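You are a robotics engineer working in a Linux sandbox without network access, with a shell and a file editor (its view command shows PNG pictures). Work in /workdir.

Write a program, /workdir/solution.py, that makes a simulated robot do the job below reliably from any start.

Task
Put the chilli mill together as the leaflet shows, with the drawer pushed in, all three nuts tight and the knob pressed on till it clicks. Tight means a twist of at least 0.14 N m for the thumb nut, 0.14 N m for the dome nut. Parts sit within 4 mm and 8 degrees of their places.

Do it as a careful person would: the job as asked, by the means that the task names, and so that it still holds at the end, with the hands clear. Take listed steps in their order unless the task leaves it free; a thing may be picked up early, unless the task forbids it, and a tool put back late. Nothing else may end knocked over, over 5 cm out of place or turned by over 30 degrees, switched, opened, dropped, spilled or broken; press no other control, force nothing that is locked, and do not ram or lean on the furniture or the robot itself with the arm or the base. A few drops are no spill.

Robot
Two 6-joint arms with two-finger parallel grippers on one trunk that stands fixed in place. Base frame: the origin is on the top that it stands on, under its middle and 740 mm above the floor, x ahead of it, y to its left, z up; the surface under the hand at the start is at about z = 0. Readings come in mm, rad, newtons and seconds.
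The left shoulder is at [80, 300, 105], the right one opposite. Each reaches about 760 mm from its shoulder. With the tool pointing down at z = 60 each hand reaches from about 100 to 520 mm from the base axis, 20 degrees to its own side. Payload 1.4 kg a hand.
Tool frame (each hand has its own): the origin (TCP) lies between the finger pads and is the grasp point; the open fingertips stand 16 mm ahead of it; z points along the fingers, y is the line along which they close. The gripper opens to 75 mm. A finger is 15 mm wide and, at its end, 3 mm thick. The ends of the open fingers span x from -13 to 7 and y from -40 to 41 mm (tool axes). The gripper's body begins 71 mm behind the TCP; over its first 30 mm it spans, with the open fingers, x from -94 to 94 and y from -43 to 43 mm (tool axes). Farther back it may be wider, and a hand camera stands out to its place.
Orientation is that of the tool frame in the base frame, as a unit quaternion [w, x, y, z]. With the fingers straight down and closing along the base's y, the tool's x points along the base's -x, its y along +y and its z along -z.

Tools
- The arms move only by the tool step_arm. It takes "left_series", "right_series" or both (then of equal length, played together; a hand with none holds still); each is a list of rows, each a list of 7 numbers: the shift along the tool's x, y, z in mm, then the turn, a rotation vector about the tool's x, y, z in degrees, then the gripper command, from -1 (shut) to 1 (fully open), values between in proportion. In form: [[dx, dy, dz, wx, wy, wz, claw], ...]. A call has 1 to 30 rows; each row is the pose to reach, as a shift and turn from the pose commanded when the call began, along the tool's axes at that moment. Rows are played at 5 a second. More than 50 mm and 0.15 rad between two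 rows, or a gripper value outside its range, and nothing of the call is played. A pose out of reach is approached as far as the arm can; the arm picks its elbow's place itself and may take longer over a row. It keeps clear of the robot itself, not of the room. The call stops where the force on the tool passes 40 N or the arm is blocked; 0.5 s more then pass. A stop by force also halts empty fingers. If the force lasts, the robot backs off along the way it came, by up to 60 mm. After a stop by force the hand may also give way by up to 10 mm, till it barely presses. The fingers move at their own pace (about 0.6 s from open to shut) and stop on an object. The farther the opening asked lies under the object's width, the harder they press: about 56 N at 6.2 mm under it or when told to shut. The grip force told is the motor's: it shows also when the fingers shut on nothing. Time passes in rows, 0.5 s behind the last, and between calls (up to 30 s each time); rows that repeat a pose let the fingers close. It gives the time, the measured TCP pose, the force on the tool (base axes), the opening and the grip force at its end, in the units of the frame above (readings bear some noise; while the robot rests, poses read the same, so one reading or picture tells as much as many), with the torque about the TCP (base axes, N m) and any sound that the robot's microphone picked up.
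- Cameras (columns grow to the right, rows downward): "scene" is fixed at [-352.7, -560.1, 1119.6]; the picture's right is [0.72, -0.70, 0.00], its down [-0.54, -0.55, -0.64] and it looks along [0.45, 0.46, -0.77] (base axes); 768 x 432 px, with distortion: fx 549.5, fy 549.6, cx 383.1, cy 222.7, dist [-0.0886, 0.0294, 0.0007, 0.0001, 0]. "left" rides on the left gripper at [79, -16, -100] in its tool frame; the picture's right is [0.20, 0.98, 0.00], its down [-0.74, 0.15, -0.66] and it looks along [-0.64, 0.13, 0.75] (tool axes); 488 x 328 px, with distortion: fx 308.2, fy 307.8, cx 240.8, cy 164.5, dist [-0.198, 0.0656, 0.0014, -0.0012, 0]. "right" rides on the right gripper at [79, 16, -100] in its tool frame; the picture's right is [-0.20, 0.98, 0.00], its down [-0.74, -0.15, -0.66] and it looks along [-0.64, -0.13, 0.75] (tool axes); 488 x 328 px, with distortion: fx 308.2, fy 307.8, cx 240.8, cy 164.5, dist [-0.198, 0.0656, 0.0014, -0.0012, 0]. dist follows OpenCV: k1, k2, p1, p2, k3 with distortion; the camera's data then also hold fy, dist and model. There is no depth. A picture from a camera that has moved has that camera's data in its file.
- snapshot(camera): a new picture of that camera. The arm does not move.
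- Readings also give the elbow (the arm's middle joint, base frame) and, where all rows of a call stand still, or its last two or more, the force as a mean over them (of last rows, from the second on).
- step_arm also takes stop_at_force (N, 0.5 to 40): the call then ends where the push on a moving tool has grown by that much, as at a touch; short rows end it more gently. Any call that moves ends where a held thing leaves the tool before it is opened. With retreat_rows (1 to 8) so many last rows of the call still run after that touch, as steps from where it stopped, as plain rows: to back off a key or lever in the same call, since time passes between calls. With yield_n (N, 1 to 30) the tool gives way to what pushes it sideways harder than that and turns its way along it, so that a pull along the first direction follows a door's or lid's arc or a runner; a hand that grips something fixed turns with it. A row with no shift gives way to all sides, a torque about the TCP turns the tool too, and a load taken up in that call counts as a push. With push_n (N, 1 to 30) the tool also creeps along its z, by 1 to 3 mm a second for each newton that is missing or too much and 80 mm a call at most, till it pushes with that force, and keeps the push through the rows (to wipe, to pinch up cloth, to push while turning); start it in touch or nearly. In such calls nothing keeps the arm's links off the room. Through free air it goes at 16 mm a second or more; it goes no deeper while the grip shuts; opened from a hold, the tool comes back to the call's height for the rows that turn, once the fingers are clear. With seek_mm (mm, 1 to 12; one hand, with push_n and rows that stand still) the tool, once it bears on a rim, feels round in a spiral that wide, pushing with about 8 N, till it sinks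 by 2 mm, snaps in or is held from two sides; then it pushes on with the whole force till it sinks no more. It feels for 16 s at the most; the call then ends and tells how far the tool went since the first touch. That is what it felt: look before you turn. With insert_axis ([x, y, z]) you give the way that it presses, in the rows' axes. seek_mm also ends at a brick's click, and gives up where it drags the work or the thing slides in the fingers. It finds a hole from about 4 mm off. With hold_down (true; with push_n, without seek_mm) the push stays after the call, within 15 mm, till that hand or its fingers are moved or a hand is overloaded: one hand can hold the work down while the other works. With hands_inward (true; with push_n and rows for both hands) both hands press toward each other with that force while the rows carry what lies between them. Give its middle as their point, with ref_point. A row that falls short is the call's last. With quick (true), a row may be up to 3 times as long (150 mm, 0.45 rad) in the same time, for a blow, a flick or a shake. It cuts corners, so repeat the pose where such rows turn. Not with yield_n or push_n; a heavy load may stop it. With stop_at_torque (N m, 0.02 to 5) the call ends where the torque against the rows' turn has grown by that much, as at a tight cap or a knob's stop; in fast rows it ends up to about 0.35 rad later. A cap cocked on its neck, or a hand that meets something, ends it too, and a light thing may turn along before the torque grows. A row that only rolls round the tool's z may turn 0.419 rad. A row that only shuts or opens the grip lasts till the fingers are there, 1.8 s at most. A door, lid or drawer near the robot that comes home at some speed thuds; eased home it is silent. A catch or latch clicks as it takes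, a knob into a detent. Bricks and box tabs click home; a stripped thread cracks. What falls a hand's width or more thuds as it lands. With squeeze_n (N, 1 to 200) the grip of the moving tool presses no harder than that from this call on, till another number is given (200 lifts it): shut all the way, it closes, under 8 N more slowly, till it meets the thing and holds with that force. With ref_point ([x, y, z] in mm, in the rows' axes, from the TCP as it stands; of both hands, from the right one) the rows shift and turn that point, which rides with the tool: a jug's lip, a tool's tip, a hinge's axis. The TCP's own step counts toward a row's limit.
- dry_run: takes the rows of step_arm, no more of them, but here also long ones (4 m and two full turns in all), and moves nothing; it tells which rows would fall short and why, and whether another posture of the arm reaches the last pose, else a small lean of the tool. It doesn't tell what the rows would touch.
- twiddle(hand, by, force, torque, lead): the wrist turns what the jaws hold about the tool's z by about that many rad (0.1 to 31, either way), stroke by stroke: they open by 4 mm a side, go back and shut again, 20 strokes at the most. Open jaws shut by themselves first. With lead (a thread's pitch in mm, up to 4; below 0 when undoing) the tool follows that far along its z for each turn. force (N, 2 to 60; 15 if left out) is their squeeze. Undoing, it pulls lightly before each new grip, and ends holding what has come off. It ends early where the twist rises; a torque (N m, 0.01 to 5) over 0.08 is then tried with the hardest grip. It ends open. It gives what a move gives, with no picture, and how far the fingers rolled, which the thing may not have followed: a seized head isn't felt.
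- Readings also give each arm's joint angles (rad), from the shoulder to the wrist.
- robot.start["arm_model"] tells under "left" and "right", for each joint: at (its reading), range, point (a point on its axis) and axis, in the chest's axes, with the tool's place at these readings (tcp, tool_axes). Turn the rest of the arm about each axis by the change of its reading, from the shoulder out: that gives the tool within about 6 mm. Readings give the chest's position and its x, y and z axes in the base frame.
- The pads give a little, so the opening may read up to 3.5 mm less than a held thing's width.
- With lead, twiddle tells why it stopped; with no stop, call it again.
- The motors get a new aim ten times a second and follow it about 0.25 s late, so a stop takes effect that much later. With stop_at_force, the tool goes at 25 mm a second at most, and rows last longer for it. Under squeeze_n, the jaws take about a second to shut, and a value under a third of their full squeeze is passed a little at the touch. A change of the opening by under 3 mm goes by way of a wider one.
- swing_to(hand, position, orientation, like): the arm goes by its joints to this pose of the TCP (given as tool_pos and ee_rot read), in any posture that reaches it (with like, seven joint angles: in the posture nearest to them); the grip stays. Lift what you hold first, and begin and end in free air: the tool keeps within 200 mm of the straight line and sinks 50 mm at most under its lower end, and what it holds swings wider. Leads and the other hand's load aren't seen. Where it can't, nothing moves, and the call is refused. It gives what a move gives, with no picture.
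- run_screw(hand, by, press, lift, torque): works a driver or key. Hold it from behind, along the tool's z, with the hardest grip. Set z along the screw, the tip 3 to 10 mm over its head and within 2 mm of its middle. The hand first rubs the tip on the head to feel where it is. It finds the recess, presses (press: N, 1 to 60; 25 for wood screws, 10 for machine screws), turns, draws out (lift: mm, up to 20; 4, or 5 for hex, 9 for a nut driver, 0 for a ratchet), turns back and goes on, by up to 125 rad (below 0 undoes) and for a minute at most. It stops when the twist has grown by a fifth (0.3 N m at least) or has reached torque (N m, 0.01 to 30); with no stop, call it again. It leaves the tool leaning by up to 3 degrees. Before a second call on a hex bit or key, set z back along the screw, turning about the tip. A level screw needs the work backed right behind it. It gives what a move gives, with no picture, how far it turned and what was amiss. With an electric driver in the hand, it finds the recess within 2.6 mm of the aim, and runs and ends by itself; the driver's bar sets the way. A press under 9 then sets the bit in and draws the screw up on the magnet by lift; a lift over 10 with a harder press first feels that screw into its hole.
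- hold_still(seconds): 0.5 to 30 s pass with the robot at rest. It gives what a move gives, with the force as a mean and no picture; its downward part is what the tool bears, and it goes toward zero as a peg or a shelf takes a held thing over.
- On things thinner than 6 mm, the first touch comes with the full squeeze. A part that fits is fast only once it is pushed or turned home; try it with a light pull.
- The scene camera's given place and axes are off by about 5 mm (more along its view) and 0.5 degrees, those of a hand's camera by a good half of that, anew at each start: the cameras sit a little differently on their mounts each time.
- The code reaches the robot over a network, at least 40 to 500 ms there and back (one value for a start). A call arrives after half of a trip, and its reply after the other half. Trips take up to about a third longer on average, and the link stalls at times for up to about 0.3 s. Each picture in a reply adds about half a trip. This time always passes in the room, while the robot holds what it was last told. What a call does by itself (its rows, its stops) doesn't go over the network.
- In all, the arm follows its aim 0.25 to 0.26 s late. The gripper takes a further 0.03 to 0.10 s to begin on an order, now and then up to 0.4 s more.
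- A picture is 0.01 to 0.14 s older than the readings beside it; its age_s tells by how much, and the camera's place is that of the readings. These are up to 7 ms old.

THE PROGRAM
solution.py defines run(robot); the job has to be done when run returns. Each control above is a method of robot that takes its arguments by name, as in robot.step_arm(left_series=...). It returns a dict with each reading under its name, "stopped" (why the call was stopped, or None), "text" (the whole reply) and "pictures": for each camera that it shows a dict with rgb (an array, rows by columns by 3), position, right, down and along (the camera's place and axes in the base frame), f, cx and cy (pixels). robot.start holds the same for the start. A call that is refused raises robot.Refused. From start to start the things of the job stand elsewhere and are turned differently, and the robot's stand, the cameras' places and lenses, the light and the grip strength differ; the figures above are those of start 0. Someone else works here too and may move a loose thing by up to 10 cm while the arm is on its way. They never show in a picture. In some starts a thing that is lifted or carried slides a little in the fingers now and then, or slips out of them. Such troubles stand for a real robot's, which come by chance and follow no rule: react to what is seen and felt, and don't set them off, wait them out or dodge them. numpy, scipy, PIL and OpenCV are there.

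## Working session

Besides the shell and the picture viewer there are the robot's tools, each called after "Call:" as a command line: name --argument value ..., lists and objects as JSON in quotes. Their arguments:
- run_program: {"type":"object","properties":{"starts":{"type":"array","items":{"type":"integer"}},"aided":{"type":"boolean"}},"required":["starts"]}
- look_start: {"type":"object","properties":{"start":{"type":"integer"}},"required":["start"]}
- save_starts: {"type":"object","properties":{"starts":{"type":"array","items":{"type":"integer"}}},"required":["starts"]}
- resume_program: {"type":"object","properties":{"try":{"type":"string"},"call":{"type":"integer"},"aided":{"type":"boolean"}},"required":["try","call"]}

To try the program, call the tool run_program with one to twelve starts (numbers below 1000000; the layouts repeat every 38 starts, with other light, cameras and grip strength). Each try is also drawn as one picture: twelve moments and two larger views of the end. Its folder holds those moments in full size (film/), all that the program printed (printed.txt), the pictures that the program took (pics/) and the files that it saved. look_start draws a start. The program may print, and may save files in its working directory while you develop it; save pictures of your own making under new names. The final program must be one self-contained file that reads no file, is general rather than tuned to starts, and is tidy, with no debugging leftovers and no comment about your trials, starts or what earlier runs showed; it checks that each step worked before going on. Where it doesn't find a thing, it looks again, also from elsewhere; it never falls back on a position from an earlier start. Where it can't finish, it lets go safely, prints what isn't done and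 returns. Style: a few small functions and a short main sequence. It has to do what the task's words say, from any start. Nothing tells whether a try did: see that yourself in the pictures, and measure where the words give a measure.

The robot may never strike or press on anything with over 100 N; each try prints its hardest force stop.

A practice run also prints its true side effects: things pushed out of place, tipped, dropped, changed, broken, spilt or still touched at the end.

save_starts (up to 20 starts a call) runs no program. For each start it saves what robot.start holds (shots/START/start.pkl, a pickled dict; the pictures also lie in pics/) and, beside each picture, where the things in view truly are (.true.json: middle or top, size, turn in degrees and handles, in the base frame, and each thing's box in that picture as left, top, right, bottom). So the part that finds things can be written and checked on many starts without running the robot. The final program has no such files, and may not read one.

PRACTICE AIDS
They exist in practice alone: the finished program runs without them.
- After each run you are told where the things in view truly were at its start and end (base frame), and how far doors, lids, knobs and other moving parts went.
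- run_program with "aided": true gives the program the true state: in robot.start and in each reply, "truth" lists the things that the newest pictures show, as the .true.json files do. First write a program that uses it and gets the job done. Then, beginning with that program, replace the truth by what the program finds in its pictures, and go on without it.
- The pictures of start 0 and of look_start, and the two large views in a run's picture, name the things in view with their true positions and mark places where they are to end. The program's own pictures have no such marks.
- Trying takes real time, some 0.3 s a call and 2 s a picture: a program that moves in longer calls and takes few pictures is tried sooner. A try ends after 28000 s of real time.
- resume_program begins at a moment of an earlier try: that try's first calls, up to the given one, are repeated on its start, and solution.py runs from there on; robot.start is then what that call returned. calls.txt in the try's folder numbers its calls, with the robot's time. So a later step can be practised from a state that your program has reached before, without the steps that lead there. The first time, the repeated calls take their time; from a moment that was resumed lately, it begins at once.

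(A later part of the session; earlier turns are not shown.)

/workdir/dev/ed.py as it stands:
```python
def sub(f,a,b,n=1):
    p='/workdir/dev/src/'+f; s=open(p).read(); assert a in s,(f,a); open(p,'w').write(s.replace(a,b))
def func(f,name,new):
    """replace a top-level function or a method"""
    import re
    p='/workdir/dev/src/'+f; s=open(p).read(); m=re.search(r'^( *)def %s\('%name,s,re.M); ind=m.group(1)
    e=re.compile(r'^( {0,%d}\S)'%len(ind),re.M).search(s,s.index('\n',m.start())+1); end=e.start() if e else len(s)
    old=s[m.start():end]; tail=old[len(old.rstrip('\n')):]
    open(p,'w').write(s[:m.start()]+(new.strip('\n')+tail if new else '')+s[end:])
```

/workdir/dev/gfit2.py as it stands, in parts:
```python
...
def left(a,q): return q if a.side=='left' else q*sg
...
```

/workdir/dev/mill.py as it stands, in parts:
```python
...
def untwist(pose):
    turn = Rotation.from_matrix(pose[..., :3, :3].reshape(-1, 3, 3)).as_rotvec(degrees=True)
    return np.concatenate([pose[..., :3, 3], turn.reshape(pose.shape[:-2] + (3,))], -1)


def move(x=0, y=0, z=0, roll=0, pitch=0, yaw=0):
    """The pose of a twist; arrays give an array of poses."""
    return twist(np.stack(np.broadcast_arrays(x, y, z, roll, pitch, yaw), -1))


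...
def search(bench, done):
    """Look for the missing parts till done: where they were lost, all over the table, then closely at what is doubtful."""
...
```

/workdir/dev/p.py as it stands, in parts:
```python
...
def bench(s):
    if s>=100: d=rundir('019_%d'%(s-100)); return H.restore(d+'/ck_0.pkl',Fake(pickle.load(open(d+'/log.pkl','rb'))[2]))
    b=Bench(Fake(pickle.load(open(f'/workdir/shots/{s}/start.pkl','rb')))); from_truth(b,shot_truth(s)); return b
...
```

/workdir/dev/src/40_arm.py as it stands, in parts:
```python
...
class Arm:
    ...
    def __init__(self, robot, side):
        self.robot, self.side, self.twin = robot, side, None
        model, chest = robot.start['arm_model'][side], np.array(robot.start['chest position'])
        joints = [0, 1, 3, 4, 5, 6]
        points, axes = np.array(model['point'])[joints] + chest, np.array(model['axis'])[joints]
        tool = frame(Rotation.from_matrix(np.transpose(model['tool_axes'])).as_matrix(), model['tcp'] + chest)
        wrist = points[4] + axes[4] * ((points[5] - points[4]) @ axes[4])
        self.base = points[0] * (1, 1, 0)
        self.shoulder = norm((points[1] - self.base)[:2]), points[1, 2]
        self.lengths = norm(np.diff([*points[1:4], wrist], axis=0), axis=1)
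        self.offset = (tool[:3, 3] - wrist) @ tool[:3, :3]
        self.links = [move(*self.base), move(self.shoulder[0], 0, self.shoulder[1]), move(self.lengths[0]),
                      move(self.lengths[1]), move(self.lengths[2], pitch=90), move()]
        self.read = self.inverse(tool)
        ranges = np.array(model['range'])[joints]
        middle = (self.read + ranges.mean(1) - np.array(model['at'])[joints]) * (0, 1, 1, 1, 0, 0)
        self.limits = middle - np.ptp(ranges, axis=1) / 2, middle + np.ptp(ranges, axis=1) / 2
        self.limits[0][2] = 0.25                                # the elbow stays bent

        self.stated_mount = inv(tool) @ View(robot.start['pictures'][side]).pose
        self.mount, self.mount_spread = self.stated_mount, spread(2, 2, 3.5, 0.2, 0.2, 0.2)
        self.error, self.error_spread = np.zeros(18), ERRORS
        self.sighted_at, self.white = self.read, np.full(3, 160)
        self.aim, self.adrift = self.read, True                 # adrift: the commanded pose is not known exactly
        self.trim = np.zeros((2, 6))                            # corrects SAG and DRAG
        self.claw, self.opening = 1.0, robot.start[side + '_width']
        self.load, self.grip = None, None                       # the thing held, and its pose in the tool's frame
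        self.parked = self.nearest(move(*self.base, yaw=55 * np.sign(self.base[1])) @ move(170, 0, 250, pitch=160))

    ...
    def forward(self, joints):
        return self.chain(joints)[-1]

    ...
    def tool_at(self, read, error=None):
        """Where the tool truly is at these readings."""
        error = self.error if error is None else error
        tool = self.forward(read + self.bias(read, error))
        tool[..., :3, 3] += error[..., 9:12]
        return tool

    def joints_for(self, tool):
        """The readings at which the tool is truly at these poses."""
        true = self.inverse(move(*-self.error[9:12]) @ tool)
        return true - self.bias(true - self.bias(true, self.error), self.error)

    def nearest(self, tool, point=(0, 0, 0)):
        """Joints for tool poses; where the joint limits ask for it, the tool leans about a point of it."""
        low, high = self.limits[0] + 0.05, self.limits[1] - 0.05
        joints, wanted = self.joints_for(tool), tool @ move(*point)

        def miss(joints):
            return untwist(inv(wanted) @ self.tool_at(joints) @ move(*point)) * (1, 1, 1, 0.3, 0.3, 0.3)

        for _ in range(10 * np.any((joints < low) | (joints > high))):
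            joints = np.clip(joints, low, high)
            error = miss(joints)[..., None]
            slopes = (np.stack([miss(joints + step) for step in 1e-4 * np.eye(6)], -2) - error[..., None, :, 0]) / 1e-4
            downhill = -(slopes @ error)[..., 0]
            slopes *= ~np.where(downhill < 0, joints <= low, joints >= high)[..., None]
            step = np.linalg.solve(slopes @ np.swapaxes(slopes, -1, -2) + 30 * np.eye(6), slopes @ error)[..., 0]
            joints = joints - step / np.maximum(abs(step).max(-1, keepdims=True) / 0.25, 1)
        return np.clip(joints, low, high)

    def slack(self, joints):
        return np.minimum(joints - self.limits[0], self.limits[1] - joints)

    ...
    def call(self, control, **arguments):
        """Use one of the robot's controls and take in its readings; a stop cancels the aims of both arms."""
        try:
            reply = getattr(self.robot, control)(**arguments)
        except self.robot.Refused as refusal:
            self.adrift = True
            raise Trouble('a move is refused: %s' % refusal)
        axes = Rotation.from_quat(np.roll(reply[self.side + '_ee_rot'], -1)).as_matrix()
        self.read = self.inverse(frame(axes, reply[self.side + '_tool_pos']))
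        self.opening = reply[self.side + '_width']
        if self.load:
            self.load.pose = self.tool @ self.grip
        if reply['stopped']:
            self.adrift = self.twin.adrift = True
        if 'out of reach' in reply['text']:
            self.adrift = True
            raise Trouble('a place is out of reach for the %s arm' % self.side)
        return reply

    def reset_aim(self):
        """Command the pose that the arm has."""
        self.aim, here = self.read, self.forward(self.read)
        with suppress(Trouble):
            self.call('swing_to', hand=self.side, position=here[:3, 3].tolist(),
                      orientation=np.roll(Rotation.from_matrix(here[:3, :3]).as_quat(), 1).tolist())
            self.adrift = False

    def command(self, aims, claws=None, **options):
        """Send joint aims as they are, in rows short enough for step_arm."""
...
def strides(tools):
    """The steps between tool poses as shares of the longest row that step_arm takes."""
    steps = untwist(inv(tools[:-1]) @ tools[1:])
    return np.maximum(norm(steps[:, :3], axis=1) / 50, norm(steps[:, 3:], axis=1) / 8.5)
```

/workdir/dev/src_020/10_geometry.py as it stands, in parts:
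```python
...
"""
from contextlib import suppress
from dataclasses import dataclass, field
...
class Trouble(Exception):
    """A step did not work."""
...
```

```bash
cd /workdir/dev; cat > e1.py <<'EOF'
from ed import *
func('40_arm.py','nearest','''
    def nearest(self, tool, point=(0, 0, 0)):
        """Joints for tool poses; where the joint limits ask for it, the tool leans about a point of it."""
        low, high = self.limits[0] + 0.05, self.limits[1] - 0.05
        joints, wanted = self.joints_for(tool), tool @ move(*point)

        def miss(joints):
            return untwist(inv(wanted) @ self.tool_at(joints) @ move(*point)) * (1, 1, 1, 0.3, 0.3, 0.3)

        for _ in range(12 * np.any((joints < low) | (joints > high))):
            joints = np.clip(joints, low, high)
            error = miss(joints)[..., None]
            slopes = (np.stack([miss(joints + step) for step in 1e-4 * np.eye(6)], -2) - error[..., None, :, 0]) / 1e-4
            slopes *= ~np.where((slopes @ error)[..., 0] > 0, joints <= low, joints >= high)[..., None]
            damping = 30 + 300 * norm(error[..., :3, :], axis=-2, keepdims=True)
            joints = joints - np.linalg.solve(slopes @ np.swapaxes(slopes, -1, -2) + damping * np.eye(6), slopes @ error)[..., 0]
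        return np.clip(joints, low, high)
''')
EOF
python e1.py; python build.py; cat > t1.py <<'EOF'
from p import *
b=bench(33); a=b.arms[0]; np.set_printoptions(precision=1,suppress=True,linewidth=150)
for x,y,z,p in [(320,-70,230,180),(320,-70,280,180),(320,-70,330,180),(320,-70,400,180),(315,200,280,180),(315,200,400,180),(560,300,100,180),(700,300,100,170),(150,292,300,180),(200,100,250,200)]:
    T=move(x,y,z)@move(pitch=p); q=a.nearest(T); print((x,y,z,p),untwist(inv(T)@a.tool_at(q)),a.slack(q).round(2))
EOF
python t1.py; grep -h "would fall short" ../runs/021*/out.txt | head -3; python - <<'EOF'
import sys; sys.path.insert(0,'/workdir/dev')
import glob
for f in glob.glob('/workdir/runs/020_*/out.txt'):
    for l in open(f):
        if 'out of reach' in l or 'leant' in l: print(f[14:25],l.strip()[:230])
EOF
```

```text
(320, -70, 230, 180) [  0.2   0.2   0.3  19.6 -13.   -2.4] [1.9 1.5 0.2 0.1 1.5 1.1]
(320, -70, 280, 180) [  0.2   0.2   0.5  26.8 -17.1  -3.5] [1.9 1.5 0.1 0.1 1.5 1.1]
(320, -70, 330, 180) [  0.4   0.4   0.8  35.4 -20.9  -6.4] [2.  1.6 0.1 0.1 1.4 1.1]
(320, -70, 400, 180) [  0.4   0.4   1.1  48.2 -27.3  -8.4] [2.  1.7 0.1 0.3 1.4 1. ]
(315, 200, 280, 180) [ -0.   -0.    0.5   9.5 -24.5  -0.5] [2.5 1.4 0.8 0.1 1.5 1.7]
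(315, 200, 400, 180) [ -0.1  -0.1   0.9  18.1 -47.1  -1.5] [2.5 1.4 0.4 0.1 1.5 1.7]
(560, 300, 100, 180) [  0.3  -0.    0.2  -0.  -16.8   0. ] [2.8 1.1 0.1 0.2 1.5 2.1]
(700, 300, 100, 170) [  0.8  -0.    0.2  -0.  -36.9   0. ] [2.8 1.  0.1 0.8 1.5 2.1]
(150, 292, 300, 180) [ -1.1  -0.1   0.8   3.1 -52.2   0.2] [2.7 0.6 1.2 0.1 1.5 2. ]
(200, 100, 250, 200) [ -0.2  -0.3   0.6  24.5 -21.1  -0.2] [2.2 1.4 1.1 0.1 1.2 1.3]
020_start42 [498 856s]   text: left hand out of reach, approached as far as the arm can: row 4 (row 4: the arm would meet the robot's body; short by 6.0 mm and 0.017 rad)
020_start42 [498 856s] TROUBLE a place is out of reach for the left arm
020_start42 [506 865s]   text: left hand out of reach, approached as far as the arm can: row 1 (row 1: the arm would meet the robot's body; short by 3.0 mm and 0.017 rad)
020_start42 [506 865s] TROUBLE a place is out of reach for the left arm
020_start42 [514 873s]   text: left hand out of reach, approached as far as the arm can: row 1 (row 1: the arm would meet the robot's body; short by 23.0 mm and 0.035 rad) | stops so far: 1
020_start42 [514 873s] TROUBLE a place is out of reach for the left arm
020_start42 [520 878s]   text: left hand out of reach, approached as far as the arm can: row 1 (row 1: the arm would meet the robot's body; short by 18.0 mm and 0.035 rad) | stops so far: 1
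020_start42 [520 878s] TROUBLE a place is out of reach for the left arm
020_start42 [538 981s]   text: left hand out of reach, approached as far as the arm can: row 1 (row 1: the arm would meet the robot's body; short by 22.0 mm and 0.035 rad) | stops so far: 1
020_start42 [538 981s] TROUBLE a place is out of reach for the left arm
020_start43 [470 993s]   text: right hand out of reach, approached as far as the arm can: row 16 (row 16: the arm would meet the other arm; short by 40.0 mm and 0.105 rad)
020_start43 [470 993s] TROUBLE a place is out of reach for the right arm
020_start43 [624 1256s]   text: left hand out of reach, approached as far as the arm can: row 1 (row 1: the arm would meet the robot's body; short by 5.0 mm and 0.017 rad)
020_start43 [624 1256s] TROUBLE a place is out of reach for the left arm
020_start43 [636 1273s]   text: left hand out of reach, approached as far as the arm can: row 1 (row 1: the arm would meet the robot's body; short by 14.0 mm and 0.035 rad)
020_start43 [636 1273s] TROUBLE a place is out of reach for the left arm
020_start43 [650 1290s]   text: left hand out of reach, approached as far as the arm can: row 1 (row 1: the arm would meet the other arm; short by 6.0 mm and 0.0 rad)
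020_start43 [650 1290s] TROUBLE a place is out of reach for the left arm
020_start50 [788 1399s]   text: left hand out of reach, approached as far as the arm can: row 4 (row 4: the arm would meet the robot's body; short by 8.0 mm and 0.017 rad)
020_start50 [788 1399s] TROUBLE a place is out of reach for the left arm
020_start50 [798 1418s]   text: the right forearm leant on something, up to 9 N
020_start50 [800 1420s]   text: the right forearm leant on something, up to 31 N
020_start50 [801 1420s]   text: the right forearm leant on something, up to 33 N | hardest press of base, trunk or arm so far: 33 N
020_start50 [802 1422s]   text: the right forearm leant on something, up to 35 N | hardest press of base, trunk or arm so far: 35 N
020_start50 [803 1423s]   text: the right forearm leant on something, up to 37 N | hardest press of base, trunk or arm so far: 37 N
020_start50 [804 1424s]   text: the right forearm leant on something, up to 37 N | hardest press of base, trunk or arm so far: 37 N
020_start50 [805 1425s]   text: the right forearm leant on something, up to 37 N | hardest press of base, trunk or arm so far: 37 N
020_start50 [806 1426s]   text: the right forearm leant on something, up to 6 N | hardest press of base, trunk or arm so far: 37 N
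020_start50 [816 1446s]   text: left hand out of reach, approached as far as the arm can: row 3 (row 3: the arm would meet the robot's body; short by 12.0 mm and 0.0 rad) | hardest press of base, trunk or arm so far: 37 N
020_start50 [816 1446s] TROUBLE a place is out of reach for the left arm
020_start50 [832 1483s]   text: the right forearm leant on something, up to 8 N | hardest press of base, trunk or arm so far: 37 N
020_start50 [834 1485s]   text: the right forearm leant on something, up to 28 N | hardest press of base, trunk or arm so far: 37 N
020_start50 [835 1486s]   text: the right forearm leant on something, up to 31 N | hardest press of base, trunk or arm so far: 37 N
020_start50 [836 1487s]   text: the right forearm leant on something, up to 34 N | hardest press of base, trunk or arm so far: 37 N
020_start50 [837 1488s]   text: the right forearm leant on something, up to 35 N | hardest press of base, trunk or arm so far: 37 N
020_start50 [838 1489s]   text: the right forearm leant on something, up to 36 N | hardest press of base, trunk or arm so far: 37 N
020_start50 [839 1490s]   text: the right forearm leant on something, up to 36 N | hardest press of base, trunk or arm so far: 37 N
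020_start50 [840 1492s]   text: the right forearm leant on something, up to 6 N | hardest press of base, trunk or arm so far: 37 N
020_start50 [852 1544s]   text: left hand out of reach, approached as far as the arm can: row 2 (row 2: the arm would meet the robot's body; short by 10.0 mm and 0.0 rad) | hardest press of base, trunk or arm so far: 37 N
020_start50 [852 1544s] TROUBLE a place is out of reach for the left arm
020_start71 [449 1023s]   text: right hand out of reach, approached as far as the arm can: row 12 (row 12: the arm would meet the other arm; short by 16.0 mm and 0.017 rad) | stops so far: 1
020_start71 [553 1249s]   text: right hand out of reach, approached as far as the arm can: row 10 (row 10: the arm would meet the other arm; short by 6.0 mm and 0.017 rad) | stops so far: 1
020_start40 [550 1006s]   text: left hand out of reach, approached as far as the arm can: row 2 (row 2: the arm would meet the other arm; short by 22.0 mm and 0.052 rad)
020_start40 [550 1006s] TROUBLE a place is out of reach for the left arm
020_start62 [708 1242s]   text: left hand out of reach, approached as far as the arm can: row 4 (row 4: the arm would meet the other arm; short by 6.0 mm and 0.0 rad)
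020_start62 [708 1242s] TROUBLE a place is out of reach for the left arm
020_start62 [720 1281s]   text: right hand out of reach, approached as far as the arm can: row 4 (row 4: the arm would meet the robot's body; short by 13.0 mm and 0.017 rad)
020_start62 [720 1281s] TROUBLE a place is out of reach for the right arm
020_start62 [730 1295s]   text: right hand out of reach, approached as far as the arm can: row 1 (row 1: the arm would meet the robot's body; short by 5.0 mm and 0.017 rad)
020_start62 [730 1295s] TROUBLE a place is out of reach for the right arm
020_start62 [733 1302s]   text: right hand out of reach, approached as far as the arm can: row 1 (row 1: the arm would meet the robot's body; short by 31.0 mm and 0.07 rad)
020_start62 [733 1302s] TROUBLE a place is out of reach for the right arm
020_start62 [736 1312s]   text: right hand out of reach, approached as far as the arm can: row 1 (row 1: the arm would meet the robot's body; short by 4.0 mm and 0.017 rad)
020_start62 [736 1312s] TROUBLE a place is out of reach for the right arm
020_start62 [746 1338s]   text: right hand out of reach, approached as far as the arm can: row 1 (row 1: the arm would meet the robot's body; short by 7.0 mm and 0.0 rad)
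020_start62 [746 1338s] TROUBLE a place is out of reach for the right arm
020_start62 [748 1340s]   text: right hand out of reach, approached as far as the arm can: row 1 (row 1: the arm would meet the robot's body; short by 14.0 mm and 0.017 rad)
020_start62 [755 1360s]   text: left hand out of reach, approached as far as the arm can: row 3 (row 3: the arm would meet the other arm; short by 4.0 mm and 0.0 rad)
020_start62 [764 1377s]   text: left hand out of reach, approached as far as the arm can: row 4 (row 4: the arm would meet the other arm; short by 13.0 mm and 0.017 rad)
020_start62 [764 1377s] TROUBLE a place is out of reach for the left arm
020_start62 [771 1383s]   text: left hand out of reach, approached as far as the arm can: row 2 (row 2: the arm would meet the robot's body; short by 8.0 mm and 0.035 rad)
020_start62 [771 1383s] TROUBLE a place is out of reach for the left arm
020_start47 [130 232s]   text: right hand out of reach, approached as far as the arm can: row 1 (row 1: the arm would meet the robot's body; short by 6.0 mm and 0.017 rad)
020_start47 [130 232s] TROUBLE a place is out of reach for the right arm
020_start47 [147 251s]   text: right hand out of reach, approached as far as the arm can: row 1 (row 1: the arm would meet the robot's body; short by 9.0 mm and 0.017 rad)
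020_start47 [147 251s] TROUBLE a place is out of reach for the right arm
020_start47 [158 272s]   text: the left forearm leant on something, up to 21 N
020_start47 [159 273s]   text: the left forearm leant on something, up to 22 N
020_start47 [160 274s]   text: the left forearm leant on something, up to 23 N
020_start47 [161 275s]   text: the left forearm leant on something, up to 24 N
020_start47 [162 276s]   text: the left forearm leant on something, up to 25 N
020_start47 [163 278s]   text: the left forearm leant on something, up to 25 N
020_start47 [164 281s]   text: the left forearm leant on something, up to 5 N
020_start47 [175 300s]   text: right hand out of reach, approached as far as the arm can: row 4 (row 4: the arm would meet the robot's body; short by 12.0 mm and 0.017 rad)
020_start47 [175 300s] TROUBLE a place is out of reach for the right armgrep: ../runs/021*/out.txt: No such file or directory
```

```bash
cd /workdir/dev; python cl.py 020_62:718:750 020_42:496:520 2>&1 | cut -c1-200
```

```text
020_62
718 r 19 at [ 161.  -269.8   63.1] off [-1.   4.3  4.2] [  7  21 -17  28 -19  11] F [ 2.2  0.7 -0.6] w 45.5 slack 0.19 
720 r 5 at [ 145.9 -271.3   25.6] off [10.4  2.3 14.2] [-20 -29 -54  64 -22  -1] F [ 0.6 -0.4  1.4] w 45.5 slack 0.37 
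723 r 0 at [ 145.9 -271.    25.3] off [-0.   0.3 -0.3] [ 2 -2  2 -2 -1  2] F [0.  0.  0.5] w 45.5 slack 0.37 
724 r 2 at [ 145.8 -270.8   25.3] off [ 4.6  0.4 -0.9] [ 4  0 -9 -8  1  1] F [ 0.8 -0.9  0. ] w 41.3 slack 0.37 
725 r 3 at [ 155.9 -274.    59.5] off [-0.1  3.2 -5.9] [ -2  18  14 -26 -17  12] F [ 0.7 -0.2 -1.3] w 41.3 slack 0.20 
727 r 5 at [ 139.4 -271.7   18.7] off [ 3.1 -4.   6.1] [ -8 -21 -19  30  18 -13] F [-1.3  0.2  1.4] w 41.3 slack 0.40 
728 r 2 at [ 139.5 -271.3   17.2] off [-3.  -0.2  6.3] [ -8 -15  -5  33  -6  -7] F [-1.4 -0.9  0.7] w 41.3 slack 0.40 
729 r 2 at [ 139.9 -270.9   17.2] off [-4.4 -2.6  5.1] [ -7  13 -11  38  15  16] F [ 0.2 -0.8  1.9] w 41.3 slack 0.40 
730 r 2 at [ 139.9 -270.8   17.2] off [-4.2  1.3  6. ] [  0  14 -13  41  -4  19] F [-0.9 -1.2  2.1] w 41.3 slack 0.40 
733 r 4 at [ 139.9 -270.8   17.2] off [-18.6   8.4 -43.8] [  28   83  152 -197  -25   55] F [-0.1 -1.1  0.9] w 41.4 slack 0.40 
736 r 2 at [ 139.9 -270.9   17.2] off [-14.9   8.3 -43. ] [  30   82  140 -198  -22   56] F [-0.5 -0.2  1.2] w 37.2 slack 0.40 
739 r 30 at [419.5 -94.2 333.3] off [ -7.4  -6.4 -45.8] [  11 -183  438 -254   46   59] F [-1.2 -1.2 -2.2] w 37.2 slack 0.11 
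740 r 22 at [ 157.9 -260.1   62.1] off [ -9.9  10.4 -44. ] [  64   26  161 -179  -33   68] F [1.8 1.  0.9] w 37.2 slack 0.25 
742 r 0 at [ 157.7 -259.8   61.9] off [-1.7 -0.   0.1] [ 5 -3  2  4 -2  4] F [0.6 0.  0.1] w 37.2 slack 0.25 
743 r 5 at [ 142.  -258.2   19.9] off [ 3.  -2.9  7. ] [ -5 -14 -21  35  19 -12] F [ 1.9 -0.6  4.6] w 37.2 slack 0.43 
745 r 2 at [ 142.3 -258.7   20.2] off [ 0.4 -0.2  1.8] [ 5 -5 -5  8  6  7] F [1.3 0.6 3.4] w 25.1 slack 0.43 
746 r 5 at [ 137.8 -262.1   22.8] off [ -3.   -2.8 -31.1] [   1   60  101 -140    3    2] F [ 0.   0.3 -2.4] w 24.5 slack 0.40 
747 r 0 at [ 137.3 -263.1   23.4] off [-0.5 -1.   0.6] [-3  2 -1  6  1 -1] F [-0.1  0.9 -0.9] w 24.5 slack 0.40 
748 r 5 at [ 137.2 -263.    23.4] off [  1.1  -0.1 -33.1] [  -2   64  101 -161    4    2] F [ 0.8 -0.2 -1. ] w 24.5 slack 0.40 
749 r 0 at [ 137.2 -263.1   23.3] off [-0.  -0.1 -0.1] [-1  0  0  0  0  0] F [-0.1  0.1 -1.1] w 24.5 slack 0.40 
750 r 2 at [ 138.  -262.1   22.7] off [2.2 1.5 0.8] [ 3 -3 -5 -2  3  0] F [1.7 0.4 0.6] w 39.5 slack 0.40 
020_42
496 l 25 at [127.1 190.7  55.2] off [-2.1 -2.4  5.1] [  2 -13 -13  19  16 -13] F [0.5 0.4 1.8] w 45.7 slack 0.16 
498 l 5 at [119.9 210.5  19.8] off [-2.3 -7.1 11.5] [  0 -28 -36  53  25 -24] F [ 1.2 -2.3  5.4] w 45.6 slack 0.33 
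506 l 2 at [119.9 211.3  20.2] off [-0.7 -9.1 10.2] [  0 -29 -39  45  24 -16] F [-0.2 -2.4  6.8] w 59.0 slack 0.32 
513 l 0 at [119.9 211.2  20.5] off [-0.  -0.1  0.3] [ 0 -1 -1  1  0  0] F [-0.6  0.3  1.7] w 59.4 slack 0.32 stopped (left hand): the arm was blocked
514 l 20 at [119.9 211.2  20.5] off [-19.2  -4.6 -39.3] [-525  329  -11  -60 -164  309] F [ 0.2 -0.6  0.9] w 59.4 slack 0.32 
519 l 0 at [119.9 211.2  20.5] off [0. 0. 0.] [0 0 0 0 0 0] F [0.1 0.  0.8] w 59.4 slack 0.32 
520 l 24 at [119.9 211.2  20.6] off [-26.2 -17.8 -35.9] [-881  264  -44  -70 -271  445] F [ 0.8  0.8 -0.9] w 59.4 slack 0.32 
```

```bash
cd /workdir/dev; cat > e2.py <<'EOF'
from ed import *
sub('10_geometry.py','from contextlib import suppress','import re\nfrom contextlib import suppress')
sub('40_arm.py','''        if reply['stopped']:
            self.adrift = self.twin.adrift = True
        if 'out of reach' in reply['text']:
            self.adrift = True
            raise Trouble('a place is out of reach for the %s arm' % self.side)
        return reply
''','''        if reply['stopped']:
            for arm in (self, self.twin):
                arm.aim, arm.adrift = arm.read, True
        return reply
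''')
func('40_arm.py','reset_aim','''
    def reset_aim(self):
        """Command the pose that the arm has."""
        joints, here = self.read, self.forward(self.read)
        with suppress(Trouble):
            self.call('swing_to', hand=self.side, position=here[:3, 3].tolist(),
                      orientation=np.roll(Rotation.from_matrix(here[:3, :3]).as_quat(), 1).tolist())
            self.aim, self.adrift = joints, False
''')
func('40_arm.py','command','''
    def play(self, rows, **options):
        """One call of step_arm with rows of six joints and the claw; give the reply and the rows that are left."""
        aims = np.r_[[self.aim], rows[:30, :6]]
        tools, played = self.forward(aims), len(aims) - 1
        reply = self.call('step_arm', **{self.side + '_series': np.c_[untwist(inv(tools[0]) @ tools[1:]), rows[:30, 6]].tolist()},
                          **options)
        if reply['stopped']:
            self.claw = rows[0, 6]
            return reply, rows[:0]
        barred = re.search(r'out of reach.*row (\\d+):.*short by ([\\d.]+)', reply['text'])
        played, short = (int(barred[1]), float(barred[2])) if barred else (played, 0)
        share = min(short / (norm((tools[played] - tools[played - 1])[:3, 3]) + 1e-6), 1)
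        self.aim, self.claw = aims[played] + share * (aims[played - 1] - aims[played]), rows[played - 1, 6]
        self.adrift |= bool(barred)
        if short > 30 or 'leant on' in reply['text'] and not self.leaning:
            self.leaning = 'leant on' in reply['text']
            raise Trouble('the %s arm is hindered' % self.side)
        self.leaning = 'leant on' in reply['text']
        return reply, rows[played:]

    def command(self, aims, claws=None, **options):
        """Send joint aims in rows short enough for step_arm, going on past those that the robot bars."""
        rows = np.c_[np.clip(aims, self.limits[0] + 0.003, self.limits[1] - 0.003),
                     np.broadcast_to(self.claw if claws is None else claws, len(aims))]
        for _ in range(8):
            if self.adrift:
                self.reset_aim()
            legs = np.linspace(np.r_[[self.aim], rows[:-1, :6]], rows[:, :6], 9, axis=1)
            counts = [int(strides(self.forward(leg)).sum() * (0.39 if 'quick' in options else 1.15)) + 1 for leg in legs]
            reply, rows = self.play(np.concatenate([np.linspace([*leg[0], row[6]], row, count + 1)[1:]
                                                    for leg, row, count in zip(legs, rows, counts)]), **options)
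            if not len(rows):
                return reply
        raise Trouble('the %s arm is hindered' % self.side)
''')
sub('40_arm.py',"self.trim = np.zeros((2, 6))  ","self.leaning = False\n        self.trim = np.zeros((2, 6))  ")
EOF
grep -n "stopped in row" -h ../runs/020_*/out.txt | sed -E 's/^[0-9]+:\[[^]]*\] *//; s/[0-9.]+/N/g' | sort | uniq -c | cut -c1-220
```

```text
      1 STOP step_arm stopped in row N (left hand): the arm was blocked (hand on something outside); the commanded pose is now the measured one
      4 STOP step_arm stopped in row N (left hand): the held thing left the tool; the commanded pose is now the measured one
     40 STOP step_arm stopped in row N (left hand): the torque grew by the amount asked; the commanded pose is now the measured one
      1 STOP step_arm stopped in row N (right hand): the force on the tool passed its limit at N N (the readings are from after the stop); the commanded pose is now the measured one
      3 STOP step_arm stopped in row N (right hand): the held thing left the tool; the commanded pose is now the measured one
     16 STOP step_arm stopped in row N (right hand): the torque grew by the amount asked; the commanded pose is now the measured one
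      2 text: heard: thud | stopped in row N (left hand): the held thing left the tool; the commanded pose is now the measured one
      2 text: stopped in row N (left hand): the held thing left the tool; the commanded pose is now the measured one
     38 text: stopped in row N (left hand): the torque grew by the amount asked; the commanded pose is now the measured one
      3 text: stopped in row N (right hand): the held thing left the tool; the commanded pose is now the measured one
     16 text: stopped in row N (right hand): the torque grew by the amount asked; the commanded pose is now the measured one
      1 text: stops so far: N | stopped in row N (left hand): the arm was blocked (hand on something outside); the commanded pose is now the measured one
      2 text: stops so far: N, the hardest at N N | stopped in row N (left hand): the torque grew by the amount asked; the commanded pose is now the measured one
      1 text: stops so far: N, the hardest at N N | stopped in row N (right hand): the force on the tool passed its limit at N N (the readings are from after the stop); the commanded pose is now the measured one
```

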